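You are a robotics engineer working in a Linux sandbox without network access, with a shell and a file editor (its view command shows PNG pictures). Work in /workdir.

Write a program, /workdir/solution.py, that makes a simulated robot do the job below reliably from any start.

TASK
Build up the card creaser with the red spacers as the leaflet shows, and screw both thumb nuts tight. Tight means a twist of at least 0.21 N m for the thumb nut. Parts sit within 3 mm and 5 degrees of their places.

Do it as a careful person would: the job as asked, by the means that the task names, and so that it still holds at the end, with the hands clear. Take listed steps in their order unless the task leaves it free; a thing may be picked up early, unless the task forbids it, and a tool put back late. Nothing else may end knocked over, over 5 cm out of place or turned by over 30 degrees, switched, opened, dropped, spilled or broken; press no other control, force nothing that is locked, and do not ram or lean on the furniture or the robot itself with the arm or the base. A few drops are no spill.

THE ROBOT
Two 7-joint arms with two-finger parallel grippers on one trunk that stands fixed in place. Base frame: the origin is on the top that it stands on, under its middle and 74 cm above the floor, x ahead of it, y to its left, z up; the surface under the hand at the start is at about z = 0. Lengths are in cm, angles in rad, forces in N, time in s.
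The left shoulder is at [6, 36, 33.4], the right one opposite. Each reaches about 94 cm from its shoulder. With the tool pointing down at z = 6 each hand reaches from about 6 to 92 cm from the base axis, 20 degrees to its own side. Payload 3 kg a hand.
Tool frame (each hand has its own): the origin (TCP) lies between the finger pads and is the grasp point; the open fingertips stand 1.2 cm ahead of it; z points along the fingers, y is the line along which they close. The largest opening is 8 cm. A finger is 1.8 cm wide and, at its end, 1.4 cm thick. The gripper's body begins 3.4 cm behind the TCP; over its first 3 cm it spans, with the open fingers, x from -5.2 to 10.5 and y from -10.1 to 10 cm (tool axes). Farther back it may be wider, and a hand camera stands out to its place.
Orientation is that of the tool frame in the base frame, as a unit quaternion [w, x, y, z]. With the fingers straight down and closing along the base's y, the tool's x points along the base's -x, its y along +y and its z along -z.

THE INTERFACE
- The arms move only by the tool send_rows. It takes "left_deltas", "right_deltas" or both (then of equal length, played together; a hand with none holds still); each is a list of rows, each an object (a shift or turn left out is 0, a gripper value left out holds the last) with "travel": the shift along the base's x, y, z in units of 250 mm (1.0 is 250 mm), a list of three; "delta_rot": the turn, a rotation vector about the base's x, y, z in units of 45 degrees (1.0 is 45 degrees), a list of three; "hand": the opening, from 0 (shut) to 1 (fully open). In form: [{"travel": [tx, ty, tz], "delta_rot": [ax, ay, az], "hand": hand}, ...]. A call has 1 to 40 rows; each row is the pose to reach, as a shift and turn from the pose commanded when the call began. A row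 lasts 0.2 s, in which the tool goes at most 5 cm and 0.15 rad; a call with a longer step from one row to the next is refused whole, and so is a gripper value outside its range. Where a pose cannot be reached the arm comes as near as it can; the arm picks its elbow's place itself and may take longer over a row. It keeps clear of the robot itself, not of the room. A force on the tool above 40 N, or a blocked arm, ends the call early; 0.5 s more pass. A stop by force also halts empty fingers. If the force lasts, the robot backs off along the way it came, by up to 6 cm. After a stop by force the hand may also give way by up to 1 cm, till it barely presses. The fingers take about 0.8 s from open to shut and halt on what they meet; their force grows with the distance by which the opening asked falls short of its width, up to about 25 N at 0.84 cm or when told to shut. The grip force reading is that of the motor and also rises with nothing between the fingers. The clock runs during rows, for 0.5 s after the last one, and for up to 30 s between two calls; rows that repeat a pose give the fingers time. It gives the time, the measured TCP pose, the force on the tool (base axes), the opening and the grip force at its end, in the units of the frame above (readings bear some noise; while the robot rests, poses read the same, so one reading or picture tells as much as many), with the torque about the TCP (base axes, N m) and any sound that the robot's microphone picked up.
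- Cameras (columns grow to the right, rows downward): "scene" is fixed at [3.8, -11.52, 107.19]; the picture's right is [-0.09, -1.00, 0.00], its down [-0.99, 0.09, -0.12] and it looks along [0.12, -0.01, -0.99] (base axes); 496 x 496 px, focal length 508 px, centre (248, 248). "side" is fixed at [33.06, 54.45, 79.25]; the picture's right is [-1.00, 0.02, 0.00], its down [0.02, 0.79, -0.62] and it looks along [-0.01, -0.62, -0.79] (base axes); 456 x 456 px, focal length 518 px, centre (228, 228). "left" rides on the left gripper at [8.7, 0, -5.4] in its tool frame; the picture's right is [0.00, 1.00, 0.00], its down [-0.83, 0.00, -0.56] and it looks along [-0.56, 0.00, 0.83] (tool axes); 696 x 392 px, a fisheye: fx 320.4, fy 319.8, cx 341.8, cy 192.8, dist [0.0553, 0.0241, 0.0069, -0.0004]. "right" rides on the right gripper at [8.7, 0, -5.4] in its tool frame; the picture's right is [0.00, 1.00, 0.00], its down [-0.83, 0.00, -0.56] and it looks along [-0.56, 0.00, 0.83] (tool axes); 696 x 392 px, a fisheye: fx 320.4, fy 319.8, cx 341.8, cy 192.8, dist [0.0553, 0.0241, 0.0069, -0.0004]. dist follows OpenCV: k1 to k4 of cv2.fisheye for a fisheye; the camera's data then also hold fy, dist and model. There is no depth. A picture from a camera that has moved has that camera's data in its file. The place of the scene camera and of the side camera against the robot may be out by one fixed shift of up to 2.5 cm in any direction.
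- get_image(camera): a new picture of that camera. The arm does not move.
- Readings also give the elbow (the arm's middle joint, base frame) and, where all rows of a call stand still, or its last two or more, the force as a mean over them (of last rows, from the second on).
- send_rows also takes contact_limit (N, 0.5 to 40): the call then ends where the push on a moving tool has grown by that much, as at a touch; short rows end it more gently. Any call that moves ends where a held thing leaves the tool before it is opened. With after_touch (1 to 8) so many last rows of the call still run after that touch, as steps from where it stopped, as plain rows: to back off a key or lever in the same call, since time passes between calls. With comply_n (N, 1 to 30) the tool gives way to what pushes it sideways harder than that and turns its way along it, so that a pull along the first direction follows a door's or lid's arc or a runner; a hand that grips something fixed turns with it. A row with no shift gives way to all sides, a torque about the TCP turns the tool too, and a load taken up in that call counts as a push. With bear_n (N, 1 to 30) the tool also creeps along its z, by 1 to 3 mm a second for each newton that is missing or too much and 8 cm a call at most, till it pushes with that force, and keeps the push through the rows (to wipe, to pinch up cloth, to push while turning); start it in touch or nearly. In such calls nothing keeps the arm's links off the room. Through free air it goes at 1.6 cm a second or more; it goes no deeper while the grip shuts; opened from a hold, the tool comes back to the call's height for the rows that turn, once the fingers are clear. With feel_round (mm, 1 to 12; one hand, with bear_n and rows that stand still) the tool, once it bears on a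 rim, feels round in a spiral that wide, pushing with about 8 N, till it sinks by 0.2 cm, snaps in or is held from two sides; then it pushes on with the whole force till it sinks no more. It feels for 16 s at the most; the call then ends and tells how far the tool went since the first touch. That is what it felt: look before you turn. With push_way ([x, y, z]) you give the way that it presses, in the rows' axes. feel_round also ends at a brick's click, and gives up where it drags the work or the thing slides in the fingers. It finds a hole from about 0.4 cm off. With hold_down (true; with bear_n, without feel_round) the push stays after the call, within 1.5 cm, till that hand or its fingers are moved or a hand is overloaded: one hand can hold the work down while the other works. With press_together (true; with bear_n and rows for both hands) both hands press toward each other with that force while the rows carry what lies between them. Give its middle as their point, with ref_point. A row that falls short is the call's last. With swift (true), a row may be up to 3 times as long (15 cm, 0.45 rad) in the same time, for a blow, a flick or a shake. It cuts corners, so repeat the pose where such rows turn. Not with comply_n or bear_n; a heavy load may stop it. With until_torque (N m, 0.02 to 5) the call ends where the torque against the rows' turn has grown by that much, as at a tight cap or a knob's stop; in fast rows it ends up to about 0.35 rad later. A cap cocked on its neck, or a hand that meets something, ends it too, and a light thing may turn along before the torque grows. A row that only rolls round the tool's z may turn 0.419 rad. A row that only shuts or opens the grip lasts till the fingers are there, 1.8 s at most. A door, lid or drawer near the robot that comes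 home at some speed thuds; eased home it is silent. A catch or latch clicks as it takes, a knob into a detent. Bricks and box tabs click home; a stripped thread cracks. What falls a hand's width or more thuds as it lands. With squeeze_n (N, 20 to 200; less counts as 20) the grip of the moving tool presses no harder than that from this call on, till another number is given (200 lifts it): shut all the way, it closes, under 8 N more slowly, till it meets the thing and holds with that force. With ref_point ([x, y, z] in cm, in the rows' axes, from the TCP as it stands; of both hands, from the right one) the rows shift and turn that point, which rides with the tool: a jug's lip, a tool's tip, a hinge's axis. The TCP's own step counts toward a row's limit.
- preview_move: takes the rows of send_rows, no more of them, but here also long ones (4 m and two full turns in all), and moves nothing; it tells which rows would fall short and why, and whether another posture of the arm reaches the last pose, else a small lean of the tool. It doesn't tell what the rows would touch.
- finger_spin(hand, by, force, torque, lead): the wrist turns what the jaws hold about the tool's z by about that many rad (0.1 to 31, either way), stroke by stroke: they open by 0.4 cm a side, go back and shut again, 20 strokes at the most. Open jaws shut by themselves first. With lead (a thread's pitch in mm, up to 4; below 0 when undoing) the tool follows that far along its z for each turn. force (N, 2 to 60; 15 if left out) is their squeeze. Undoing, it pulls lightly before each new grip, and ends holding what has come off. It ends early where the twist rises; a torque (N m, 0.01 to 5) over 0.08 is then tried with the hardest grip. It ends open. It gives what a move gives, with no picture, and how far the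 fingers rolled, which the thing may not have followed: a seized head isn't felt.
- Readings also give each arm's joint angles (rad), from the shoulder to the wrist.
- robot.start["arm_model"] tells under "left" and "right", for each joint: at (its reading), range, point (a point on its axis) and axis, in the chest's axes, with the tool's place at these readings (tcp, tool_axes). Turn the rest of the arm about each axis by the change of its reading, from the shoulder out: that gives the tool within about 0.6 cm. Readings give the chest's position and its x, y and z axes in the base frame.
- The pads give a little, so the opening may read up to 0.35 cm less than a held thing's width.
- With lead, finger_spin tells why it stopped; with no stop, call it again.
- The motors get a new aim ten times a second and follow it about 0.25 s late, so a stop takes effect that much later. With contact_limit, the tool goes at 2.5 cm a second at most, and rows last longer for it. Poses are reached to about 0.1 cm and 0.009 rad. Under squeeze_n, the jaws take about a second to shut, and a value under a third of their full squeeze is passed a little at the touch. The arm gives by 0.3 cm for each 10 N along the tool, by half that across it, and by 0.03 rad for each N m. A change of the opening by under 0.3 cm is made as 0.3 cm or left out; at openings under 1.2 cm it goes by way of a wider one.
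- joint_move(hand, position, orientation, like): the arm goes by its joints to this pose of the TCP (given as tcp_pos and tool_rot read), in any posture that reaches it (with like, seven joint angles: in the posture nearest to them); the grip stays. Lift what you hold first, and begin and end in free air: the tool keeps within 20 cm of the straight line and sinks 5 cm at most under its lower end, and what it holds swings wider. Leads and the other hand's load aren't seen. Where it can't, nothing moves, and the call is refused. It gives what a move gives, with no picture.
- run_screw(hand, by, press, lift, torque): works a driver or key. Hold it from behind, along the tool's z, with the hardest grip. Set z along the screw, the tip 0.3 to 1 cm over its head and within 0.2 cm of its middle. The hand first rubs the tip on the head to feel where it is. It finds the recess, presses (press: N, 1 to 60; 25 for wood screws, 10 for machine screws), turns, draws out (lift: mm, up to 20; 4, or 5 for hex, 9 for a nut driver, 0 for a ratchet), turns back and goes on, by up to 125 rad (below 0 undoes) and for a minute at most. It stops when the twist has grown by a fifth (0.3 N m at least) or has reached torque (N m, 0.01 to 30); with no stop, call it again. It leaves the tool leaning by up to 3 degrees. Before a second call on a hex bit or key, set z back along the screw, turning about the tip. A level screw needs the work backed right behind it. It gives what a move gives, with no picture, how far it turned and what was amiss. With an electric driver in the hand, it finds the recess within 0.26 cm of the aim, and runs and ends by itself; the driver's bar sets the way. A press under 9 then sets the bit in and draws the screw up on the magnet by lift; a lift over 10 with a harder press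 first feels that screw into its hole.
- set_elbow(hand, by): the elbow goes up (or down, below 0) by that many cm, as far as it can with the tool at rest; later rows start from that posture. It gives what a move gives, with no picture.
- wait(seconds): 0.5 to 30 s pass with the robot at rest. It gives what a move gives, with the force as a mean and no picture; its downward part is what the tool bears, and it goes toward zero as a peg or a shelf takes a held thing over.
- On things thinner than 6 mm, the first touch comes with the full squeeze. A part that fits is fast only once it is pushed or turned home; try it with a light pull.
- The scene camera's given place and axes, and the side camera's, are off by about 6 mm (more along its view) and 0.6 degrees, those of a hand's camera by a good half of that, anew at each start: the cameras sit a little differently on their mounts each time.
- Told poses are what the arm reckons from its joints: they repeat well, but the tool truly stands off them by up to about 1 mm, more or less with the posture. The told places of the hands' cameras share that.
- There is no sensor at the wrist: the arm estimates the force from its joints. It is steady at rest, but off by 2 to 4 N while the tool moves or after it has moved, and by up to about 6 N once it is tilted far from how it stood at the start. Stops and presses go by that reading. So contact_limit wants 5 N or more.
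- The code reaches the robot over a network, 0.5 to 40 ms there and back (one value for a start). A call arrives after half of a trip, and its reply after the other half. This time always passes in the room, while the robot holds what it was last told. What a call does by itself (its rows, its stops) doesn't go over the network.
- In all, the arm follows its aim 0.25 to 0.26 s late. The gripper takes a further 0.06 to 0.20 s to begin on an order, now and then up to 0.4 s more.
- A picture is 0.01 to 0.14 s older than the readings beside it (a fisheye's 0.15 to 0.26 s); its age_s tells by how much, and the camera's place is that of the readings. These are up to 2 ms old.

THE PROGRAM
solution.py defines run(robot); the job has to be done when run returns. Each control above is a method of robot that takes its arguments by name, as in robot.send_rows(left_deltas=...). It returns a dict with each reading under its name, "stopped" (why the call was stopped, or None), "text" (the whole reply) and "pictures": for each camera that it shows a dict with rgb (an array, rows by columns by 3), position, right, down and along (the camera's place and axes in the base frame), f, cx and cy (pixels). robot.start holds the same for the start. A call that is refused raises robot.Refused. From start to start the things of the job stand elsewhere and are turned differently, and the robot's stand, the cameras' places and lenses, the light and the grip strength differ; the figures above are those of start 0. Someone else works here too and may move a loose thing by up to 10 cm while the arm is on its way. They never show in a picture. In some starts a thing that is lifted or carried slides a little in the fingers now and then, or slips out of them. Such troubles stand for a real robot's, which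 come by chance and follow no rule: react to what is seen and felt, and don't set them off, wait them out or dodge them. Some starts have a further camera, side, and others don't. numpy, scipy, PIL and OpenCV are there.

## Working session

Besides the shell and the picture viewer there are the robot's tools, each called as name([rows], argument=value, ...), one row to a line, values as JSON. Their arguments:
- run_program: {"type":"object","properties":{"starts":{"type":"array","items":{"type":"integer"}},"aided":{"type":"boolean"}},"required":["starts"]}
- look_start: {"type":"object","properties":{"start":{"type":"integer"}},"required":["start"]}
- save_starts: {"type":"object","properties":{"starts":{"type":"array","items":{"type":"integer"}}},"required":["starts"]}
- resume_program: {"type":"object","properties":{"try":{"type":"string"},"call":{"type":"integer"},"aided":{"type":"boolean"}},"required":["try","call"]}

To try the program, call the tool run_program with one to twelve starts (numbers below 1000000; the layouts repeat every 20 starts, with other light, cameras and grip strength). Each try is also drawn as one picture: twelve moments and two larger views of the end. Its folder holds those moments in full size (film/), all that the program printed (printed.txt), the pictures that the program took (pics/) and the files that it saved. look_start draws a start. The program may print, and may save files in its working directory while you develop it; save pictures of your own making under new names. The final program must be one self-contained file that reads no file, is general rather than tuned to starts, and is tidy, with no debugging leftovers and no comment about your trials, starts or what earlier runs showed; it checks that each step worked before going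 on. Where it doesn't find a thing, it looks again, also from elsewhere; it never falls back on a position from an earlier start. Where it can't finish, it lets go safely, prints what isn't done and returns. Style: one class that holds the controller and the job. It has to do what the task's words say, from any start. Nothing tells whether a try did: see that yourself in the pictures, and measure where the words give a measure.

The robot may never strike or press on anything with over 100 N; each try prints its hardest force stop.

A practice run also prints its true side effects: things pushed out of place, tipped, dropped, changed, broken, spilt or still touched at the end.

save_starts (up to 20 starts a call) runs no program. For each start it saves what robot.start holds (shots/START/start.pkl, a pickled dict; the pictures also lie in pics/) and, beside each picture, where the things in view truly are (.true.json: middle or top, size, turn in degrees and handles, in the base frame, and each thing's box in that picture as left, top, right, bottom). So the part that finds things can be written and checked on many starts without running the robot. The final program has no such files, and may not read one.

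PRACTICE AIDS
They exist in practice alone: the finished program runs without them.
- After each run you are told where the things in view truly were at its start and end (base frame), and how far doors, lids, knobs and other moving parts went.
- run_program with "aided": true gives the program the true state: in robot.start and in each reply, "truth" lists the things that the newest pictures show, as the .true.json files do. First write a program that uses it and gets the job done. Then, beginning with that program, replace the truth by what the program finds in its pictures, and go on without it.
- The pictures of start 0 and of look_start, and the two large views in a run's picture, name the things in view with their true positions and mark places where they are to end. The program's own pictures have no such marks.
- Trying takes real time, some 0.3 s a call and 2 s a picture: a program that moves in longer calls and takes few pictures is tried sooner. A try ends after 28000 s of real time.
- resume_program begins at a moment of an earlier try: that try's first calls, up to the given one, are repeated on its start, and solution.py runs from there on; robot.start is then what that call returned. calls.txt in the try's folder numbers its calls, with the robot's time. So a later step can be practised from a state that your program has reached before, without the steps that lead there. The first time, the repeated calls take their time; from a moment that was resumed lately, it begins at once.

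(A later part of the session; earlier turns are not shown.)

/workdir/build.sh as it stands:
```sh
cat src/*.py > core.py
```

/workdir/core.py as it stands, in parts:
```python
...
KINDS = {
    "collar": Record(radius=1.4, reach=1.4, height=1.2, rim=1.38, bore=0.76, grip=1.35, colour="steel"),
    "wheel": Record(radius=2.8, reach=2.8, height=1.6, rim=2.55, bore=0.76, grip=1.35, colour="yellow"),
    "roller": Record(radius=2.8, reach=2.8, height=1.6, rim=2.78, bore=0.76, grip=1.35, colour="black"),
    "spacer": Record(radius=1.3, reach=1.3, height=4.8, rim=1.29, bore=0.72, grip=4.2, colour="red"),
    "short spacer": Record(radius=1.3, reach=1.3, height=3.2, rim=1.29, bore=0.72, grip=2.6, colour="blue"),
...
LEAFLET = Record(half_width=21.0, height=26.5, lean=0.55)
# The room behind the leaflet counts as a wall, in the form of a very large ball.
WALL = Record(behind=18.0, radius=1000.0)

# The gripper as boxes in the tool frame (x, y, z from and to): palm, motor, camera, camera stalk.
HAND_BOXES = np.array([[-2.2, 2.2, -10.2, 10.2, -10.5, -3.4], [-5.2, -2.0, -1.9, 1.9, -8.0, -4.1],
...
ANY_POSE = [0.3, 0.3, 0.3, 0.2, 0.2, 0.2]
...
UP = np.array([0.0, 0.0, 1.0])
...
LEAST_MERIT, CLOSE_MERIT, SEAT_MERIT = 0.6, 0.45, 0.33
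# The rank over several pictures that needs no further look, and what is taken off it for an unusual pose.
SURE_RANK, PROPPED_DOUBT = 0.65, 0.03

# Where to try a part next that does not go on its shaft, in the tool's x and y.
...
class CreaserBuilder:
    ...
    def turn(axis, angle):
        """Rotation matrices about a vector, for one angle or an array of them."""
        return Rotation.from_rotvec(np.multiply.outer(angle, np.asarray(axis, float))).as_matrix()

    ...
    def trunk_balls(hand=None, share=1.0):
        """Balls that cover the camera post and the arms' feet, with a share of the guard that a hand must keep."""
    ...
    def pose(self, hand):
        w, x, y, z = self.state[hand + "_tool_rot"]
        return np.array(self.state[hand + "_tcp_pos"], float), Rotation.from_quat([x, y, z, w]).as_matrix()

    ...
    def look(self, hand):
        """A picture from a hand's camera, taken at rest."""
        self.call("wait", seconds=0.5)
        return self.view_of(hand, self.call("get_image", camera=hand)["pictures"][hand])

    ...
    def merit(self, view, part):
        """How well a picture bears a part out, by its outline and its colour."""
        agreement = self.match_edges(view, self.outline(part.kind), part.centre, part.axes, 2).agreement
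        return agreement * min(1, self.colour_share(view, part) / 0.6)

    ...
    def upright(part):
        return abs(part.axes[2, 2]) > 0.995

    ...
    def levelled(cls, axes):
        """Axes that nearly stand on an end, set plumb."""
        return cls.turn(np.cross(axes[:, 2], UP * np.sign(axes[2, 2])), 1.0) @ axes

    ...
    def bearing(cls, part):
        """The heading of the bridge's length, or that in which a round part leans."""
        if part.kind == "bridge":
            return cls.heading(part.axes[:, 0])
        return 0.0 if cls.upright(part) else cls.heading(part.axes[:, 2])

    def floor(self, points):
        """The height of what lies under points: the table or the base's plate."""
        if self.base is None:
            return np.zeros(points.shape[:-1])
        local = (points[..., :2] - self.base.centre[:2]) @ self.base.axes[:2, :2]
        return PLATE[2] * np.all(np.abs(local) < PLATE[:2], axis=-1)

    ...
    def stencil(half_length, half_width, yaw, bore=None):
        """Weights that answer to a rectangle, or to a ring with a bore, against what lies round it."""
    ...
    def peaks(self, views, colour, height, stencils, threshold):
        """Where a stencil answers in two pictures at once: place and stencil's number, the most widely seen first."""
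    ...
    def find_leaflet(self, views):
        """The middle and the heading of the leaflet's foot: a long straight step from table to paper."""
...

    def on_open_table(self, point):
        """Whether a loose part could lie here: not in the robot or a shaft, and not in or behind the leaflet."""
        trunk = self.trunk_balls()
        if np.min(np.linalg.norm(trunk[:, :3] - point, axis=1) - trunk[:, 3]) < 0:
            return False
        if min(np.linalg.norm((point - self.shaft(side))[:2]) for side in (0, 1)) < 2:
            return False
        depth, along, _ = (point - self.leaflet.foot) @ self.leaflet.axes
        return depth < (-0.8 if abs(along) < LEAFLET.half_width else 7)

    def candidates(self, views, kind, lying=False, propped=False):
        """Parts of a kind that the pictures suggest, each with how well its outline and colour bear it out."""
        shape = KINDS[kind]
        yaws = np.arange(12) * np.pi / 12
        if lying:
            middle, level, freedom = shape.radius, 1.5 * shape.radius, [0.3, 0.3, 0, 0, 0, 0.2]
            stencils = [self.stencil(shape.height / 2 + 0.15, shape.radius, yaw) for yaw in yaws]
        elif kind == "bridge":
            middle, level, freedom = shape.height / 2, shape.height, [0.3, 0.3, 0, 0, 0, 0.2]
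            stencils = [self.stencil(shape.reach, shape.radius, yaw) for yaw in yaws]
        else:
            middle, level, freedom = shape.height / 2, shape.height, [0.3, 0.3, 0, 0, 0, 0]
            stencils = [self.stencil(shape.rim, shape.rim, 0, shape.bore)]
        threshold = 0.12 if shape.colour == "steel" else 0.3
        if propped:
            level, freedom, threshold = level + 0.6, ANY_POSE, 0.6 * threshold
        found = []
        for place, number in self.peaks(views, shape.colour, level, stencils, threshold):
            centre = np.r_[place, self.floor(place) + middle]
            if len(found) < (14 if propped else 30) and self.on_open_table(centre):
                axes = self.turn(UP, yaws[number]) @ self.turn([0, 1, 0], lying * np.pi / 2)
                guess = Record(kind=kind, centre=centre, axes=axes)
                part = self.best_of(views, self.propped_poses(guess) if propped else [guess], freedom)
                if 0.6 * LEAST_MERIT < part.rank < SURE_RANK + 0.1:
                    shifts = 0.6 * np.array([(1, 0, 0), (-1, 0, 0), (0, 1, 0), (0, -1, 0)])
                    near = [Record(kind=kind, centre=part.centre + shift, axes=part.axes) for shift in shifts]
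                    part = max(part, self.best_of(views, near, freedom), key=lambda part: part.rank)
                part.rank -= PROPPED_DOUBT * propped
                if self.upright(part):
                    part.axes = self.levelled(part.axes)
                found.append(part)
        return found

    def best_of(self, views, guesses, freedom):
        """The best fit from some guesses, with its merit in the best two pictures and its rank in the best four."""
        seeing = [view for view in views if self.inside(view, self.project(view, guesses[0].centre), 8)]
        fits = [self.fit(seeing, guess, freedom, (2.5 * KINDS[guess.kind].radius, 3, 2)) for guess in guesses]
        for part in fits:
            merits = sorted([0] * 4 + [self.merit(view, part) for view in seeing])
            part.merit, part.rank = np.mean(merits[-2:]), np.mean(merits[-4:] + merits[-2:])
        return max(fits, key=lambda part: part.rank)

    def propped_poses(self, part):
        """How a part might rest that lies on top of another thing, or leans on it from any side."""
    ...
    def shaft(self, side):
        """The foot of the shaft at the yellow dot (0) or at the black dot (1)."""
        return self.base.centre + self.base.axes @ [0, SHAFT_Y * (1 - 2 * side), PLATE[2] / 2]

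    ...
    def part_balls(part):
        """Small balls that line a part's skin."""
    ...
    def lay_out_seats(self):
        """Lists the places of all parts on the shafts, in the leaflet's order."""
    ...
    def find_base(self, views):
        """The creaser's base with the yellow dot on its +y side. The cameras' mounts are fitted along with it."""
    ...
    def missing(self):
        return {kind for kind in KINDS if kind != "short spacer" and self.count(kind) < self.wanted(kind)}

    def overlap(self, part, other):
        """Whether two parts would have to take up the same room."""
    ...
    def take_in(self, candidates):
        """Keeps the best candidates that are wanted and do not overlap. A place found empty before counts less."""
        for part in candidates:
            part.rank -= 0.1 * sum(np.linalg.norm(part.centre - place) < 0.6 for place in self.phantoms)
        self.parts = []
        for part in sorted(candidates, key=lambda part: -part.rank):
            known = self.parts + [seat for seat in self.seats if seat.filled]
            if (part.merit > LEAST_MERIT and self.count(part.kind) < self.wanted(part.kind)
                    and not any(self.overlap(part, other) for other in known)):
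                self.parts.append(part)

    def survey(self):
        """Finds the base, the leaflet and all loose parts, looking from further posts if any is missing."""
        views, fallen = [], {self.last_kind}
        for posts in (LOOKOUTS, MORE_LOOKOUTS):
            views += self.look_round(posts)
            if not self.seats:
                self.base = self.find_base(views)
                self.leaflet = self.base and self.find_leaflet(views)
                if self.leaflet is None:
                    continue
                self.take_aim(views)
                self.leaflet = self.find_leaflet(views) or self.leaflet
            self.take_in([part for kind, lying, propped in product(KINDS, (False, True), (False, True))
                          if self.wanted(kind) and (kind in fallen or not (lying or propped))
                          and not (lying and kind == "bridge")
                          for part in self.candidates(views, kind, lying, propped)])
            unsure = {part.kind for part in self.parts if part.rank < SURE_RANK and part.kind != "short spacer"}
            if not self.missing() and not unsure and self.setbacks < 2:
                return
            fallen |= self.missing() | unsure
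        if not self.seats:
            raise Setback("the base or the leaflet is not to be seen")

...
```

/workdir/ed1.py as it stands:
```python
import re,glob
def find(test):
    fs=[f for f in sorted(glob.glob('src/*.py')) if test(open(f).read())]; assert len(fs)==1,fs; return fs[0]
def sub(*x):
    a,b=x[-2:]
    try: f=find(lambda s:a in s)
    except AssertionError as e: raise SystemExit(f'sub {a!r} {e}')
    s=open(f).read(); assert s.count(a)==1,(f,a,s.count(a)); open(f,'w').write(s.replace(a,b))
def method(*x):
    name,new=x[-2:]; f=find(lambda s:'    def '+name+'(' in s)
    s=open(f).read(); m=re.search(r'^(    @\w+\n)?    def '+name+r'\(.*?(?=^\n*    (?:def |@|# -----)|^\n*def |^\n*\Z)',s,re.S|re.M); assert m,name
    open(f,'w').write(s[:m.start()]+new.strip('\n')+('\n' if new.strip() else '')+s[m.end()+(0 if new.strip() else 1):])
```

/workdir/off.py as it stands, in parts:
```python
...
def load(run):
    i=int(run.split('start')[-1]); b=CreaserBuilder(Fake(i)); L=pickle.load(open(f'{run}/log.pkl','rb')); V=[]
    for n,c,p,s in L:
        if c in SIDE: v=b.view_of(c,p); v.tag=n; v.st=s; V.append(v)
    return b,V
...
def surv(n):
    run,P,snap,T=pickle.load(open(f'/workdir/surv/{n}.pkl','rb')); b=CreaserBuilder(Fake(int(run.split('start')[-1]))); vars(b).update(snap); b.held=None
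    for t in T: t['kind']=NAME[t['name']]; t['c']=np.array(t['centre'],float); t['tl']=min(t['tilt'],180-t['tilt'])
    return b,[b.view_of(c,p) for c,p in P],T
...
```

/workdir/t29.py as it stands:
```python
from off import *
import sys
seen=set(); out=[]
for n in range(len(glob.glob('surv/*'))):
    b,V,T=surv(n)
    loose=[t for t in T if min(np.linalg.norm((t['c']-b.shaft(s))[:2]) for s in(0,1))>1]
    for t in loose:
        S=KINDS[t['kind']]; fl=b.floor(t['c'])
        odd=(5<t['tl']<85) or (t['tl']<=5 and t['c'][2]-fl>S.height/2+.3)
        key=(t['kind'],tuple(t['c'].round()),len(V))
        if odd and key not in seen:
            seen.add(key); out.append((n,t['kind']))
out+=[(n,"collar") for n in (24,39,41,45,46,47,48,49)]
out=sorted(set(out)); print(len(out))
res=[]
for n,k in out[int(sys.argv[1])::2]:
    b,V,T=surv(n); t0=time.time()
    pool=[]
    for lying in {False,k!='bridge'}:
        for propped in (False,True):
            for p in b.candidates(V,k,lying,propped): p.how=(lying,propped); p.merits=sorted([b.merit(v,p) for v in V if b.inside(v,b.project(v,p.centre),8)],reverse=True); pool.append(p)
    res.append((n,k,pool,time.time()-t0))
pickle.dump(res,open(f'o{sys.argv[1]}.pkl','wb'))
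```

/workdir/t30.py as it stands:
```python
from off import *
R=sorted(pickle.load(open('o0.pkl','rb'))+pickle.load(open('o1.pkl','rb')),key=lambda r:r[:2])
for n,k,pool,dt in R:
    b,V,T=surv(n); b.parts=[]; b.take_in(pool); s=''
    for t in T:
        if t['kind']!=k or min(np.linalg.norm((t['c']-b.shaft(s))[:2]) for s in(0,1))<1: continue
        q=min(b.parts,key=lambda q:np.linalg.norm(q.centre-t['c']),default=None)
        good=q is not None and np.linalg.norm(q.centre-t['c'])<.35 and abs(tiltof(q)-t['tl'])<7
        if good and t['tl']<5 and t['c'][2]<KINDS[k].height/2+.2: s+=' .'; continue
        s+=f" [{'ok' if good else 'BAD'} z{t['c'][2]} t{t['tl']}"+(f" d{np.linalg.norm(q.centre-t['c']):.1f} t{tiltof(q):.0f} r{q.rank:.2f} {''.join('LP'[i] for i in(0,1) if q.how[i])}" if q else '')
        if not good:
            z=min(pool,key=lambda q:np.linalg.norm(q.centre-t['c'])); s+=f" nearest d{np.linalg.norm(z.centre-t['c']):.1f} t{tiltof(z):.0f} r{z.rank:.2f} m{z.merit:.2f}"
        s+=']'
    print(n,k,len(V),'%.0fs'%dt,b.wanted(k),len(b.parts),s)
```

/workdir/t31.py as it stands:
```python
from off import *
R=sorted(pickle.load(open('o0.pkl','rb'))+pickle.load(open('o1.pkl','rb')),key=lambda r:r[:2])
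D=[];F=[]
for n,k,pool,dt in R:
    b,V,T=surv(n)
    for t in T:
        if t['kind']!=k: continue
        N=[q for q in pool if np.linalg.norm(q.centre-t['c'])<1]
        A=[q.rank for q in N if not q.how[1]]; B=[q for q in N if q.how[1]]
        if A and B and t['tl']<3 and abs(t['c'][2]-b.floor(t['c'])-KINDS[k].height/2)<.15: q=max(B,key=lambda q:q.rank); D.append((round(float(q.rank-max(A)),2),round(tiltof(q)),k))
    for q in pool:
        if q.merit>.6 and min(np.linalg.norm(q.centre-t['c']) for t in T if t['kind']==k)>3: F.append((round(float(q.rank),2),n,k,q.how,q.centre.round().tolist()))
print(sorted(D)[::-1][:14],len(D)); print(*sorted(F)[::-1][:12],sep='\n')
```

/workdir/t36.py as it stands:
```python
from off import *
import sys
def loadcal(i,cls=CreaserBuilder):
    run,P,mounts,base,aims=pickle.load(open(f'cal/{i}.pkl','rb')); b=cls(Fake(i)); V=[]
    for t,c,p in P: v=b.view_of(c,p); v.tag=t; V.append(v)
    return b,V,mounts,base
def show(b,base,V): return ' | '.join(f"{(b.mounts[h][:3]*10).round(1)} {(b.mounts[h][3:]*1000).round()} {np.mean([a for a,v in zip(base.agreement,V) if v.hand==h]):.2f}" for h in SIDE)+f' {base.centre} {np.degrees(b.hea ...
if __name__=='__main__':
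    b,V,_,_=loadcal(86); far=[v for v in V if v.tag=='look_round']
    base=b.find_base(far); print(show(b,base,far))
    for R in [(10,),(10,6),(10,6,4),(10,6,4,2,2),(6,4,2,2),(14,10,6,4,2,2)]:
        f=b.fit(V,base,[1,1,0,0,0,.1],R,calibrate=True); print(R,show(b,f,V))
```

View /workdir/v/a.png

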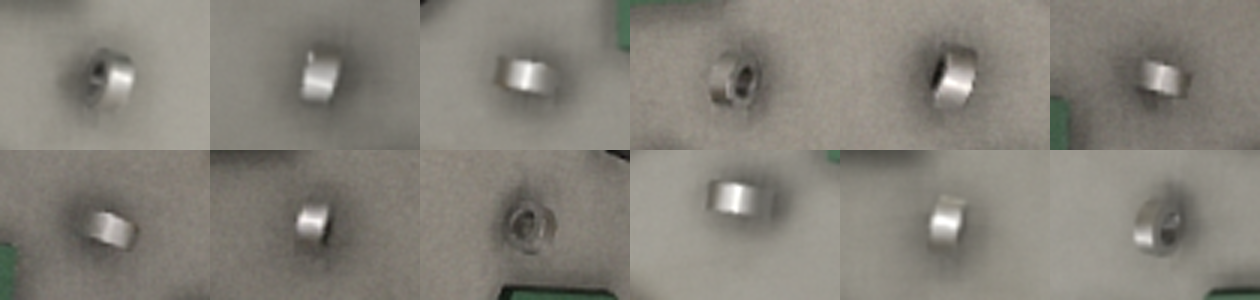

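```bash
cd /workdir; cat > ed16.py <<'E'
from ed1 import *
method('candidates','''
    def candidates(self, views, kind, lying=False, propped=False):
        """Parts of a kind that the pictures suggest, each with how well its outline and colour bear it out."""
        shape = KINDS[kind]
        yaws = np.arange(12) * np.pi / 12
        if lying:
            middle, level, freedom = shape.radius, 1.5 * shape.radius, [0.3, 0.3, 0, 0, 0, 0.2]
            stencils = [self.stencil(shape.height / 2 + 0.15, shape.radius, yaw) for yaw in yaws]
        elif kind == "bridge":
            middle, level, freedom = shape.height / 2, shape.height, [0.3, 0.3, 0, 0, 0, 0.2]
            stencils = [self.stencil(shape.reach, shape.radius, yaw) for yaw in yaws]
        else:
            middle, level, freedom = shape.height / 2, shape.height, [0.3, 0.3, 0, 0, 0, 0]
            stencils = [self.stencil(shape.rim, shape.rim, 0, shape.bore)]
        threshold, most = 0.12 if shape.colour == "steel" else 0.3, 24
        if propped:
            level, freedom, threshold, most = level + 0.6, ANY_POSE, 0.6 * threshold, 12
        found = []
        for place, number in self.peaks(views, shape.colour, level, stencils, threshold):
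            centre = np.r_[place, self.floor(place) + middle]
            if len(found) < most and self.on_open_table(centre):
                headings = self.turn(UP, yaws[number] + np.arange(3 if lying else 1) * np.pi / 3)
                guesses = [Record(kind=kind, centre=centre, axes=axes)
                           for axes in headings @ self.turn([0, 1, 0], lying * np.pi / 2)]
                part = self.settle(views, self.propped_poses(guesses[0]) if propped else guesses, freedom)
                part.rank -= PROPPED_DOUBT * propped
                found.append(part)
        return [part for part in found if self.part_balls(part)[:, 2].min() > 0]

    def settle(self, views, guesses, freedom):
        """The best fit from some guesses. One that is neither bad nor good is tried again from round about."""
        part = self.best_of(views, guesses, freedom)
        if 0.6 * LEAST_MERIT < part.rank < SURE_RANK + 0.1:
            shifts = 0.6 * np.array([(1, 0, 0), (-1, 0, 0), (0, 1, 0), (0, -1, 0)])
            guesses = [Record(kind=part.kind, centre=part.centre + shift, axes=part.axes) for shift in shifts]
            part = max(part, self.best_of(views, guesses, freedom), key=lambda part: part.rank)
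        if self.upright(part):
            part.axes = self.levelled(part.axes)
        return part
''')
method('on_open_table','''
    def on_open_table(self, point):
        """Whether a loose part could lie here: in the work area, not in the robot, a shaft or the leaflet."""
        trunk = self.trunk_balls()
        depth, along, _ = (point - self.leaflet.foot) @ self.leaflet.axes
        return (np.linalg.norm(point - self.base.centre) < WORK_RADIUS
                and np.min(np.linalg.norm(trunk[:, :3] - point, axis=1) - trunk[:, 3]) > 0
                and min(np.linalg.norm((point - self.shaft(side))[:2]) for side in (0, 1)) > 2
                and depth < (-0.8 if abs(along) < LEAFLET.half_width else 7))
''')
sub('''WALL = Record(behind=18.0, radius=1000.0)
''','''WALL = Record(behind=18.0, radius=1000.0)
WORK_RADIUS = 60
''')
E
python ed16.py; sh build.sh; export OMP_NUM_THREADS=1; (timeout 578 python t29.py 0 & timeout 578 python t29.py 1; wait); python t30.py | cut -c1-110 | grep "collar\|^8 \|^42 "; python t31.py | head -8
```

```text
31
31
0 collar 12 38s 4 4  . [ok z1.6 t0 d0.1 t0 r0.80 P] . .
3 collar 12 42s 3 3  . [ok z1.6 t0 d0.1 t0 r0.81 P] [BAD z1.2 t35 d0.4 t33 r0.82 LP nearest d0.1 t32 r0.73 m0.
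8 roller 12 28s 2 1  [BAD z0.8 t0 d9.3 t0 r0.90 LP nearest d0.1 t0 r0.34 m0.35] [ok z2.6 t0 d0.1 t0 r0.90 LP]
22 collar 12 42s 2 2  . [ok z2.4 t0 d0.2 t7 r0.74 P]
24 collar 6 22s 4 4  . [BAD z1.4 t90 d0.2 t82 r0.72 LP nearest d0.1 t90 r0.70 m0.73] . [BAD z0.6 t0 d0.2 t17 r
27 collar 6 21s 3 3  . [BAD z0.6 t0 d0.2 t7 r0.80 P nearest d0.1 t0 r0.72 m0.78] [ok z2.0 t0 d0.0 t0 r0.83 ] [
33 collar 6 22s 4 4  . [ok z2.0 t0 d0.1 t0 r0.80 P] . . [BAD z9.0 t0 d7.1 t0 r0.80 P nearest d6.2 t90 r0.57 m0
34 collar 6 17s 3 3  . [ok z2.0 t0 d0.0 t0 r0.81 ] . [BAD z9.0 t0 d7.0 t0 r0.81  nearest d6.2 t90 r0.46 m0.48]
39 collar 6 22s 4 4  . . . [ok z1.4 t90 d0.1 t90 r0.60 L]
41 collar 12 44s 2 2  . [BAD z1.4 t90 d27.7 t0 r0.90  nearest d0.1 t90 r0.73 m0.74]
42 roller 12 30s 2 2  . [ok z2.3 t38 d0.1 t40 r0.83 LP]
45 collar 6 26s 1 1  [ok z1.4 t90 d0.1 t90 r0.76 L]
46 collar 12 54s 1 1  [ok z1.4 t90 d0.1 t90 r0.80 L]
47 collar 12 47s 4 4  . . . [BAD z1.4 t90 d22.7 t90 r0.69 L nearest d0.3 t90 r0.52 m0.56]
48 collar 6 23s 3 3  . . [ok z1.4 t90 d0.1 t90 r0.79 L]
49 collar 12 42s 2 2  . [ok z1.4 t90 d0.1 t90 r0.82 L]
[(0.08, 7, 'collar'), (0.04, 17, 'collar'), (0.04, 6, 'collar'), (0.03, 0, 'collar'), (0.02, 6, 'collar'), (0.02, 0, 'roller'), (-0.0, 14, 'collar'), (-0.0, 0, 'collar'), (-0.01, 16, 'collar'), (-0.01, 7, 'collar'), (-0.01, 7, 'collar'), (-0.01, 0, 'collar'), (-0.02, 0, 'wheel'), (-0.02, 0, 'wheel')] 42
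(0.74, 41, 'collar', (True, True), [32.0, 58.0, 3.0])
(0.69, 47, 'collar', (True, False), [23.0, -25.0, 1.0])
(0.69, 41, 'collar', (True, True), [28.0, 58.0, 2.0])
(0.68, 22, 'collar', (False, True), [6.0, 28.0, 1.0])
(0.67, 41, 'collar', (False, True), [6.0, 28.0, 1.0])
(0.63, 49, 'collar', (True, False), [49.0, 38.0, 1.0])
(0.63, 47, 'collar', (True, True), [24.0, -24.0, 2.0])
```

```bash
cd /workdir; cat > t43.py <<'E'
from off import *
R=sorted(pickle.load(open('o0.pkl','rb'))+pickle.load(open('o1.pkl','rb')),key=lambda r:r[:2]); out=[]
for n,k,pool,dt in R:
    b,V,T=surv(n)
    for t in T:
        if t['kind']!=k or t['c'][2]>5 or min(np.linalg.norm((t['c']-b.shaft(s))[:2]) for s in(0,1))<1: continue
        if not(5<t['tl']<85 or (t['tl']<=5 and t['c'][2]-b.floor(t['c'])>KINDS[k].height/2+.3)): continue
        N=[q for q in pool if np.linalg.norm(q.centre-t['c'])<2]
        out.append((round(max([q.rank for q in N if q.how[1]]+[0])-max([q.rank for q in N if not q.how[1]]+[0]),2).item(),k,t['tl']))
print(sorted(out))
E
python t43.py
```

```text
[(0.04, 'spacer', 0), (0.05, 'spacer', 0), (0.1, 'collar', 0), (0.1, 'spacer', 0), (0.1, 'wheel', 0), (0.13, 'spacer', 0), (0.14, 'collar', 0), (0.17, 'wheel', 0), (0.19, 'collar', 0), (0.21, 'collar', 35), (0.26, 'wheel', 17), (0.27, 'wheel', 18), (0.27, 'wheel', 18), (0.33, 'roller', 42), (0.38, 'roller', 21), (0.41, 'roller', 38), (0.44, 'roller', 38), (0.46, 'roller', 0), (0.53, 'roller', 0)]
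```

```bash
cd /workdir; cat > ed17.py <<'E'
from ed1 import *
sub('''        threshold, most = 0.12 if shape.colour == "steel" else 0.3, 24
        if propped:
            level, freedom, threshold, most = level + 0.6, ANY_POSE, 0.6 * threshold, 12
''','''        threshold, doubt = STEEL_DOUBTS if shape.colour == "steel" else COLOUR_DOUBTS
        if propped:
            level, freedom, threshold = level + 0.6, ANY_POSE, 0.6 * threshold
''')
sub('if len(found) < most and','if len(found) < (12 if propped else 24) and')
sub('PROPPED_DOUBT * propped','doubt * propped')
sub('''# The rank over several pictures that needs no further look, and what is taken off it for an unusual pose.
SURE_RANK, PROPPED_DOUBT = 0.65, 0.03
''','''# The rank over several pictures that needs no further look.
SURE_RANK = 0.65
# The least answer to a stencil, and what is taken off the rank for a propped pose.
COLOUR_DOUBTS, STEEL_DOUBTS = (0.3, 0.03), (0.12, 0.09)
''')
sub('''for shift in shifts]
            part = max(part,''','''for shift in shifts]
            guesses += [Record(kind=part.kind, centre=part.centre, axes=self.turn(UP, yaw) @ part.axes) for yaw in (1, -1)]
            part = max(part,'''.replace('''            guesses += [Record(kind=part.kind, centre=part.centre, axes=self.turn(UP, yaw) @ part.axes) for yaw in (1, -1)]
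''','''            guesses += [Record(kind=part.kind, centre=part.centre, axes=turn @ part.axes)
                        for turn in self.turn(UP, [np.pi / 3, -np.pi / 3])]
'''))
E
python ed17.py; sh build.sh; awk 'length>120{print NR": "length": "$0}' core.py; export OMP_NUM_THREADS=1; (timeout 578 python t29.py 0 & timeout 578 python t29.py 1; wait); python t30.py | cut -c1-110 | grep "collar\|^8 \|^42 "; python t31.py | head -6
```

```text
31
31
0 collar 12 46s 4 4  . [ok z1.6 t0 d0.1 t0 r0.74 P] . .
3 collar 12 51s 3 3  . [ok z1.6 t0 d0.1 t0 r0.75 P] [BAD z1.2 t35 d0.4 t33 r0.76 LP nearest d0.1 t32 r0.67 m0.
8 roller 12 26s 2 1  [BAD z0.8 t0 d9.3 t0 r0.90 LP nearest d0.1 t0 r0.34 m0.35] [ok z2.6 t0 d0.1 t0 r0.90 LP]
22 collar 12 48s 2 2  . [BAD z2.4 t0 d2.0 t0 r0.70  nearest d0.2 t7 r0.68 m0.78]
24 collar 6 24s 4 4  . [ok z1.4 t90 d0.1 t90 r0.70 L] . . [BAD z7.9 t90 d6.9 t90 r0.70 L nearest d6.5 t58 r0.4
27 collar 6 17s 3 3  . [BAD z0.6 t0 d0.2 t7 r0.74 P nearest d0.1 t0 r0.73 m0.78] [ok z2.0 t0 d0.0 t0 r0.83 ] [
33 collar 6 18s 4 4  . [ok z2.0 t0 d0.0 t0 r0.77 ] . . [BAD z9.0 t0 d7.0 t0 r0.77  nearest d6.2 t90 r0.57 m0.6
34 collar 6 17s 3 3  . [ok z2.0 t0 d0.0 t0 r0.81 ] . [BAD z9.0 t0 d7.0 t0 r0.81  nearest d6.2 t90 r0.46 m0.48]
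39 collar 6 16s 4 4  . . . [ok z1.4 t90 d0.1 t90 r0.60 L]
41 collar 12 34s 2 2  . [ok z1.4 t90 d0.1 t90 r0.73 L]
42 roller 12 21s 2 2  . [ok z2.3 t38 d0.1 t40 r0.83 LP]
45 collar 6 20s 1 1  [ok z1.4 t90 d0.1 t90 r0.76 L]
46 collar 12 42s 1 1  [ok z1.4 t90 d0.1 t90 r0.80 L]
47 collar 12 37s 4 4  . . . [BAD z1.4 t90 d22.7 t90 r0.69 L nearest d0.3 t90 r0.52 m0.56]
48 collar 6 16s 3 3  . . [ok z1.4 t90 d0.1 t90 r0.79 L]
49 collar 12 54s 2 2  . [ok z1.4 t90 d0.1 t90 r0.82 L]
[(0.02, 0, 'roller'), (0.01, 7, 'collar'), (-0.02, 17, 'collar'), (-0.02, 6, 'collar'), (-0.02, 0, 'wheel'), (-0.02, 0, 'wheel'), (-0.02, 0, 'roller'), (-0.02, 0, 'roller'), (-0.02, 0, 'roller'), (-0.02, 0, 'roller'), (-0.03, 0, 'wheel'), (-0.03, 0, 'wheel'), (-0.03, 0, 'spacer'), (-0.03, 0, 'roller')] 42
(0.69, 47, 'collar', (True, False), [23.0, -25.0, 1.0])
(0.68, 41, 'collar', (True, True), [32.0, 58.0, 3.0])
(0.63, 49, 'collar', (True, False), [49.0, 38.0, 1.0])
(0.63, 41, 'collar', (True, True), [28.0, 58.0, 2.0])
(0.62, 22, 'collar', (False, True), [6.0, 28.0, 1.0])
```

```bash
cd /workdir; cat > t42.py <<'E'
from off import *
b,V,T=surv(47); P=np.array([35,-5.4,1.4]); old=b.fit
def fit(v,g,*a,**k):
    f=old(v,g,*a,**k)
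    if np.linalg.norm(g.centre-P)<2: print(g.centre,np.degrees(b.bearing(g)).round(),'->',f.centre,np.degrees(b.bearing(f)).round(),f.agreement.mean().round(2))
    return f
b.fit=fit; b.candidates(V,'collar',True)
E
OMP_NUM_THREADS=1 python t42.py
```

```text
[34.6 -6.2  1.4] 165.0 -> [34.71 -6.25  1.4 ] 162.0 0.31
[34.6 -6.2  1.4] -135.0 -> [34.82 -6.2   1.4 ] -150.0 0.35
[34.6 -6.2  1.4] -75.0 -> [34.84 -6.12  1.4 ] -65.0 0.41
[35.42 -6.2   1.4 ] -150.0 -> [35.46 -6.31  1.4 ] -145.0 0.31
[34.22 -6.2   1.4 ] -150.0 -> [34.43 -6.34  1.4 ] -159.0 0.28
[34.82 -5.6   1.4 ] -150.0 -> [34.9  -5.71  1.4 ] -150.0 0.36
[34.82 -6.8   1.4 ] -150.0 -> [34.82 -6.59  1.4 ] -146.0 0.3
[34.82 -6.2   1.4 ] -90.0 -> [34.87 -6.19  1.4 ] -68.0 0.37
[34.82 -6.2   1.4 ] 150.0 -> [34.74 -6.26  1.4 ] 159.0 0.34
```

```bash
cd /workdir; cat > ed18.py <<'E'
from ed1 import *
method('settle','''
    def settle(self, views, guesses, freedom):
        """The best fit from some guesses. One that is neither bad nor good is shifted and turned while that helps."""
        part, gain = self.best_of(views, guesses, freedom), 1
        while gain > 0.02 and 0.6 * LEAST_MERIT < part.rank < SURE_RANK + 0.1:
            changes = [((x, y, 0), 0) for x, y in [(0.6, 0), (-0.6, 0), (0, 0.6), (0, -0.6)]] + [(0, 1.0), (0, -1.0)]
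            guesses = [Record(kind=part.kind, centre=part.centre + shift, axes=self.turn(UP, yaw) @ part.axes)
                       for shift, yaw in changes]
            rival = self.best_of(views, guesses, freedom)
            gain = rival.rank - part.rank
            part = rival if gain > 0 else part
        if self.upright(part):
            part.axes = self.levelled(part.axes)
        return part
''')
E
python ed18.py; sh build.sh; awk 'length>120{print NR": "length": "$0}' core.py; export OMP_NUM_THREADS=1; (timeout 578 python t29.py 0 & timeout 578 python t29.py 1; wait); python t30.py | cut -c1-110 | grep "collar\|^8 \|^42 "; python t31.py | head -6
```

```text
31
31
0 collar 12 53s 4 4  . [ok z1.6 t0 d0.1 t0 r0.74 P] . .
3 collar 12 64s 3 3  . [ok z1.6 t0 d0.1 t0 r0.75 P] [BAD z1.2 t35 d0.4 t33 r0.76 LP nearest d0.1 t32 r0.67 m0.
8 roller 12 32s 2 1  [BAD z0.8 t0 d9.3 t0 r0.90 LP nearest d0.1 t0 r0.34 m0.35] [ok z2.6 t0 d0.1 t0 r0.90 LP]
22 collar 12 63s 2 2  . [BAD z2.4 t0 d2.0 t0 r0.70  nearest d0.2 t7 r0.68 m0.78]
24 collar 6 25s 4 4  . [ok z1.4 t90 d0.1 t90 r0.70 L] . . [BAD z7.9 t90 d6.9 t90 r0.70 L nearest d6.5 t58 r0.4
27 collar 6 24s 3 3  . [BAD z0.6 t0 d0.2 t7 r0.74 P nearest d0.1 t0 r0.72 m0.78] [ok z2.0 t0 d0.0 t0 r0.83 ] [
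33 collar 6 26s 4 4  . [ok z2.0 t0 d0.0 t0 r0.77 ] . . [BAD z9.0 t0 d7.0 t0 r0.77  nearest d6.2 t90 r0.57 m0.6
34 collar 6 26s 3 3  . [ok z2.0 t0 d0.0 t0 r0.81 ] . [BAD z9.0 t0 d7.0 t0 r0.81  nearest d6.2 t90 r0.50 m0.53]
39 collar 6 24s 4 4  . . . [ok z1.4 t90 d0.1 t90 r0.61 L]
41 collar 12 59s 2 2  . [BAD z1.4 t90 d27.7 t0 r0.90  nearest d0.1 t90 r0.73 m0.74]
42 roller 12 28s 2 2  . [ok z2.3 t38 d0.1 t40 r0.83 LP]
45 collar 6 31s 1 1  [ok z1.4 t90 d0.1 t90 r0.76 L]
46 collar 12 78s 1 1  [ok z1.4 t90 d0.1 t90 r0.80 L]
47 collar 12 69s 4 4  . . . [ok z1.4 t90 d0.1 t90 r0.84 L]
48 collar 6 25s 3 3  . . [ok z1.4 t90 d0.1 t90 r0.79 L]
49 collar 12 67s 2 2  . [ok z1.4 t90 d0.1 t90 r0.82 L]
[(0.02, 7, 'collar'), (0.02, 0, 'roller'), (-0.01, 0, 'wheel'), (-0.02, 17, 'collar'), (-0.02, 6, 'collar'), (-0.02, 0, 'wheel'), (-0.02, 0, 'wheel'), (-0.02, 0, 'roller'), (-0.02, 0, 'roller'), (-0.02, 0, 'roller'), (-0.02, 0, 'roller'), (-0.02, 0, 'collar'), (-0.03, 0, 'wheel'), (-0.03, 0, 'spacer')] 42
(0.76, 41, 'collar', (True, True), [34.0, 59.0, 2.0])
(0.75, 46, 'collar', (True, True), [50.0, -4.0, 1.0])
(0.73, 46, 'collar', (True, False), [-1.0, 4.0, 1.0])
(0.72, 46, 'collar', (True, False), [29.0, 5.0, 1.0])
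(0.69, 47, 'collar', (True, False), [23.0, -25.0, 1.0])
```

```bash
cd /workdir; cat > t44.py <<'E'
from off import *
R=sorted(pickle.load(open('o0.pkl','rb'))+pickle.load(open('o1.pkl','rb')),key=lambda r:r[:2])
D={'cur':lambda m,n:np.mean((m+[0]*4)[:4]+(m+[0]*4)[:2]),'top2/3':lambda m,n:np.mean((m+[0]*9)[:max(3,2*len(m)//3)]),'top3/4':lambda m,n:np.mean((m+[0]*9)[:max(4,3*len(m)//4)]),'2/3n':lambda m,n:np.mean((m+[0]*9)[:max(3,2*n//3)]),'mix':lambda m,n:np.mean((m+[0]*9)[:max(4,3*len(m)//4)]+(m+[0]*4)[:2])}
S={n:surv(n) for n in {r[0] for r in R if r[1]=='collar'}}
for name,f in D.items():
    real=[];ph=[];marg=[]
    for n,k,pool,dt in R:
        if k!='collar': continue
        b,V,T=S[n]; TT=[t for t in T if t['kind']==k]; rk=lambda q:f(list(q.merits),len(V))-.09*q.how[1]
        p=max([rk(q) for q in pool if q.merit>.6 and min(np.linalg.norm(q.centre-t['c']) for t in TT)>3]+[0]); ph.append(p)
        for t in TT:
            N=[rk(q) for q in pool if np.linalg.norm(q.centre-t['c'])<.5]
            if N: real.append(max(N)); marg.append(max(N)-p)
    print(name,'real',np.sort(real)[:6],'ph',np.sort(ph)[::-1][:5],'margin',np.sort(marg)[:6])
E
python t44.py
```

```text
cur real [0.61 0.68 0.7  0.73 0.73 0.74] ph [0.76 0.75 0.69 0.64 0.63] margin [-0.03  0.04  0.05  0.14  0.15  0.15]
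top2/3 real [0.6  0.66 0.68 0.68 0.69 0.7 ] ph [0.71 0.69 0.62 0.62 0.6 ] margin [-0.01  0.05  0.06  0.08  0.12  0.12]
top3/4 real [0.54 0.56 0.65 0.65 0.66 0.67] ph [0.71 0.63 0.6  0.6  0.58] margin [-0.02  0.03  0.06  0.09  0.1   0.1 ]
2/3n real [0.48 0.54 0.6  0.63 0.64 0.64] ph [0.58 0.53 0.5  0.49 0.47] margin [0.13 0.13 0.17 0.21 0.25 0.25]
mix real [0.6  0.61 0.67 0.67 0.68 0.7 ] ph [0.76 0.66 0.62 0.62 0.62] margin [-0.06  0.03  0.05  0.09  0.09  0.09]
```

```bash
cd /workdir; cat > ed19.py <<'E'
from ed1 import *
sub('''            merits = sorted([0] * 4 + [self.merit(view, part) for view in seeing])
            part.merit, part.rank = np.mean(merits[-2:]), np.mean(merits[-4:] + merits[-2:])
''','''            merits = sorted([0] * len(views) + [self.merit(view, part) for view in seeing])
            part.merit, part.rank = np.mean(merits[-2:]), np.mean(merits[-2 * len(views) // 3:] + merits[-2:])
''')
sub('its merit in the best two pictures and its rank in the best four.','its merit in the best two pictures and its rank in most of them.')
sub('SURE_RANK = 0.65','SURE_RANK = 0.6')
sub('0.6 * LEAST_MERIT < part.rank < SURE_RANK + 0.1','0.3 < part.rank < 0.7')
E
python ed19.py; sh build.sh; awk 'length>120{print NR": "length": "$0}' core.py; export OMP_NUM_THREADS=1; (timeout 578 python t29.py 0 & timeout 578 python t29.py 1; wait); python t30.py | cut -c1-110 | grep "collar\|^8 \|^42 \|spacer"; python t31.py | head -6; python t43.py
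```

```text
31
Still running in the background as job /tmp/bash_jobs.1000/77fbdb67b016 (pid 8218).
```

```bash
cd /workdir; cat /tmp/bash_jobs.1000/77fbdb67b016/stdout | tail -3 | cut -c1-200; ls -la o0.pkl o1.pkl; export OMP_NUM_THREADS=1; rm -f o0.pkl o1.pkl; (python t29.py 0 & python t29.py 1; wait); python t30.py | cut -c1-110 | grep "collar\|^8 \|^42 \|spacer"; python t31.py | head -6; python t43.py
```

```text
(0.63, 49, 'collar', (True, False), [49.0, 38.0, 1.0])
(0.62, 49, 'collar', (False, False), [6.0, -28.0, 1.0])
[(-0.0, 'collar', 0), (0.02, 'collar', 0), (0.04, 'spacer', 0), (0.08, 'collar', 35), (0.14, 'collar', 0), (0.17, 'spacer', 0), (0.23, 'spacer', 0), (0.26, 'spacer', 0), (0.26, 'wheel', 0), (0.26, 'wh
-rw-r--r-- 1 agent agent 347786 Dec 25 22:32 o0.pkl
-rw-r--r-- 1 agent agent 281746 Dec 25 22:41 o1.pkl
31
Still running in the background as job /tmp/bash_jobs.1000/ca601c850800 (pid 8255).
```

```bash
tail -n +9 /tmp/bash_jobs.1000/ca601c850800/stdout | cut -c1-260
```

```text
0 collar 12 52s 4 4  . [ok z1.6 t0 d0.1 t0 r0.68 P] [BAD z0.6 t0 d40.3 t0 r0.68 P nearest d0.1 t0 r0.55 m0.84]
3 collar 12 62s 3 3  . [ok z1.6 t0 d0.1 t0 r0.69 P] [BAD z1.2 t35 d0.4 t33 r0.64 LP nearest d0.1 t32 r0.59 m0.
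8 roller 12 36s 2 2  [BAD z0.8 t0 d9.0 t0 r0.47  nearest d0.1 t0 r0.33 m0.42] [ok z2.6 t0 d0.1 t0 r0.88 P]
9 spacer 12 14s 2 2  . [ok z3.6 t0 d0.1 t0 r0.81 P]
17 spacer 12 18s 2 2  . [ok z3.4 t0 d0.1 t0 r0.90 P]
22 collar 12 55s 2 2  . [ok z2.4 t0 d0.2 t7 r0.64 P]
24 collar 6 29s 4 4  . [ok z1.4 t90 d0.1 t90 r0.70 L] . . [BAD z7.9 t90 d6.9 t90 r0.70 L nearest d6.5 t58 r0.4
27 collar 6 33s 3 3  . [BAD z0.6 t0 d0.2 t7 r0.74 P nearest d0.1 t0 r0.72 m0.78] [ok z2.0 t0 d0.0 t0 r0.83 ] [
31 spacer 12 19s 2 2  [ok z3.4 t0 d0.2 t0 r0.87 P] .
33 collar 6 33s 4 4  . [ok z2.0 t0 d0.0 t0 r0.77 ] . . [BAD z9.0 t0 d7.0 t0 r0.77  nearest d6.2 t90 r0.57 m0.6
34 collar 6 34s 3 3  . [ok z2.0 t0 d0.0 t0 r0.81 ] . [BAD z9.0 t0 d7.0 t0 r0.81  nearest d6.2 t90 r0.50 m0.53]
39 collar 6 29s 4 4  . . . [ok z1.4 t90 d0.1 t90 r0.61 L]
41 collar 12 52s 2 2  . [ok z1.4 t90 d0.1 t90 r0.66 L]
42 roller 12 27s 2 2  . [ok z2.3 t38 d0.1 t37 r0.71 P]
43 spacer 12 20s 2 2  [ok z3.6 t0 d0.0 t0 r0.85 P] .
45 collar 6 38s 1 1  [ok z1.4 t90 d0.1 t90 r0.76 L]
46 collar 12 66s 1 1  [ok z1.4 t90 d0.1 t90 r0.76 L]
47 collar 12 67s 4 4  . . . [ok z1.4 t90 d0.1 t90 r0.80 L]
48 collar 6 34s 3 3  . . [ok z1.4 t90 d0.1 t90 r0.79 L]
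49 collar 12 66s 2 2  . [ok z1.4 t90 d0.1 t90 r0.78 L]
[(0.02, 7, 'collar'), (-0.01, 0, 'roller'), (-0.02, 17, 'collar'), (-0.02, 6, 'collar'), (-0.02, 0, 'wheel'), (-0.02, 0, 'wheel'), (-0.02, 0, 'roller'), (-0.02, 0, 'roller'), (-0.02, 0, 'roller'), (-0.02, 0, 'collar'), (-0.03, 0, 'wheel'), (-0.03, 0, 'wheel'),
(0.62, 46, 'collar', (True, True), [50.0, -4.0, 1.0])
(0.61, 34, 'collar', (True, True), [22.0, -31.0, 1.0])
(0.61, 33, 'collar', (True, True), [22.0, -31.0, 1.0])
(0.58, 34, 'collar', (True, True), [-1.0, 4.0, 4.0])
(0.57, 46, 'collar', (True, False), [29.0, 5.0, 1.0])
[(0.05, 'collar', 0), (0.08, 'collar', 35), (0.09, 'collar', 0), (0.14, 'collar', 0), (0.17, 'spacer', 0), (0.23, 'spacer', 0), (0.23, 'spacer', 0), (0.26, 'spacer', 0), (0.26, 'wheel', 0), (0.26, 'wheel', 18), (0.28, 'wheel', 18), (0.29, 'wheel', 0), (0.29, '
```

```bash
cd /workdir; cat > ed20.py <<'E'
from ed1 import *
sub('''        """Keeps the best candidates that are wanted and do not overlap. A place found empty before counts less."""
        for part in candidates:
            part.rank -= 0.1 * sum(np.linalg.norm(part.centre - place) < 0.6 for place in self.phantoms)
''','''        """Keeps the best candidates that are wanted and do not overlap.

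        One that still stands where it stood counts more, and one at a place where nothing could be taken less.
        """
        for part in candidates:
            letdowns = sum(np.linalg.norm(part.centre - place) < 0.6 for place in self.phantoms)
            stayed = any(old.kind == part.kind and np.linalg.norm(part.centre - old.centre) < 0.4
                         and self.upright(old) and self.upright(part) for old in self.parts)
            part.rank += -0.1 * letdowns if letdowns else 0.1 * stayed
''')
E
python ed20.py; sh build.sh; awk 'length>120{print NR": "length": "$0}' core.py; export OMP_NUM_THREADS=1; sed -i "s/^SEQ=.*/SEQ={'24':(24,16,10,6,4,2,2)}/" t37.py; (timeout 560 python t37.py 0 > o1.txt 2>&1 & timeout 560 python t37.py 1 > o2.txt 2>&1; wait); cat o1.txt o2.txt | sed 's/  */ /g; s/array//g'
```

```text
{'24': '36/36'} any 36 nobase 0
{'24': '34/34'} any 34 nobase 0
```

```bash
cd /workdir; cat > t45.py <<'E'
from t36 import *
import os
class B(CreaserBuilder):
    def look_round(s,posts): s.n+=1; return s.far if s.n==1 else []
for i in sorted(int(f[:-4]) for f in os.listdir('cal'))[int(sys.argv[1])::2]:
    b,V,mounts,base=loadcal(i,B); b.far=[v for v in V if v.tag=='look_round']; b.n=0
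    b.base=b.fit(V,b.find_base(b.far),[1,1,0,0,0,.1],(24,16,10,6,4,2,2),calibrate=True); b.leaflet=b.find_leaflet(b.far); b.lay_out_seats(); t=time.time()
    b.take_in([p for k in KINDS for p in b.candidates(b.far,k)]); w=min((p for p in b.parts if p.kind!='short spacer'),key=lambda p:p.rank)
    print(i,len(b.parts),b.missing() or '',f"{w.kind[:3]} {w.rank:.2f}/{w.merit:.2f} foot{b.leaflet.foot[0]:.0f}",end='; ')
E
export OMP_NUM_THREADS=1; (timeout 560 python t45.py 0 > o1.txt 2>&1 & timeout 560 python t45.py 1 > o2.txt 2>&1; wait); cat o1.txt o2.txt
```

```text
1 15  whe 0.66/0.82 foot49; 5 15  rol 0.58/0.87 foot48; 9 15  spa 0.58/0.87 foot48; 16 15  col 0.67/0.82 foot49; 42 15  col 0.68/0.75 foot47; 47 15  col 0.70/0.85 foot48; 51 15  whe 0.72/0.87 foot46; 55 15  rol 0.72/0.86 foot49; 67 15  col 0.65/0.80 foot48; 71 15  whe 0.72/0.87 foot47; 77 15  whe 0.76/0.84 foot47; 79 15  col 0.63/0.78 foot48; 82 15  rol 0.75/0.91 foot47; 87 15  col 0.68/0.82 foot48; 91 15  whe 0.72/0.87 foot47; 94 15  col 0.74/0.90 foot49; 97 15  whe 0.79/0.81 foot47; 99 15  col 0.74/0.90 foot48; 3 15  whe 0.71/0.86 foot50; 8 15  whe 0.72/0.87 foot48; 12 15  whe 0.59/0.87 foot49; 40 15  col 0.74/0.85 foot48; 46 15  whe 0.75/0.79 foot49; 48 15  whe 0.70/0.84 foot48; 53 15  col 0.71/0.89 foot48; 60 15  col 0.72/0.88 foot48; 70 15  col 0.80/0.84 foot49; 75 15  rol 0.76/0.89 foot49; 78 15  whe 0.67/0.82 foot49; 80 15  spa 0.72/0.88 foot48; 86 15  whe 0.74/0.81 foot50; 90 15  col 0.80/0.83 foot49; 93 15  col 0.73/0.89 foot48; 95 15  rol 0.71/0.84 foot49; 98 15  whe 0.56/0.74 foot49; 
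```

```bash
cd /workdir; python - <<'E'
from ed1 import *
sub('if part.rank < SURE_RANK and part.kind != "short spacer"}','if part.rank < SURE_RANK and not self.upright(part)}')
sub('SURE_RANK = 0.6\n','SURE_RANK = 0.65\n')
sub('# The rank over several pictures that needs no further look.','# The rank of a fallen part from which on it needs no further look.')
sub('behind=18.0','behind=20.0')
E
sh build.sh; python -c "import dev"
```

```text
(no output)
```

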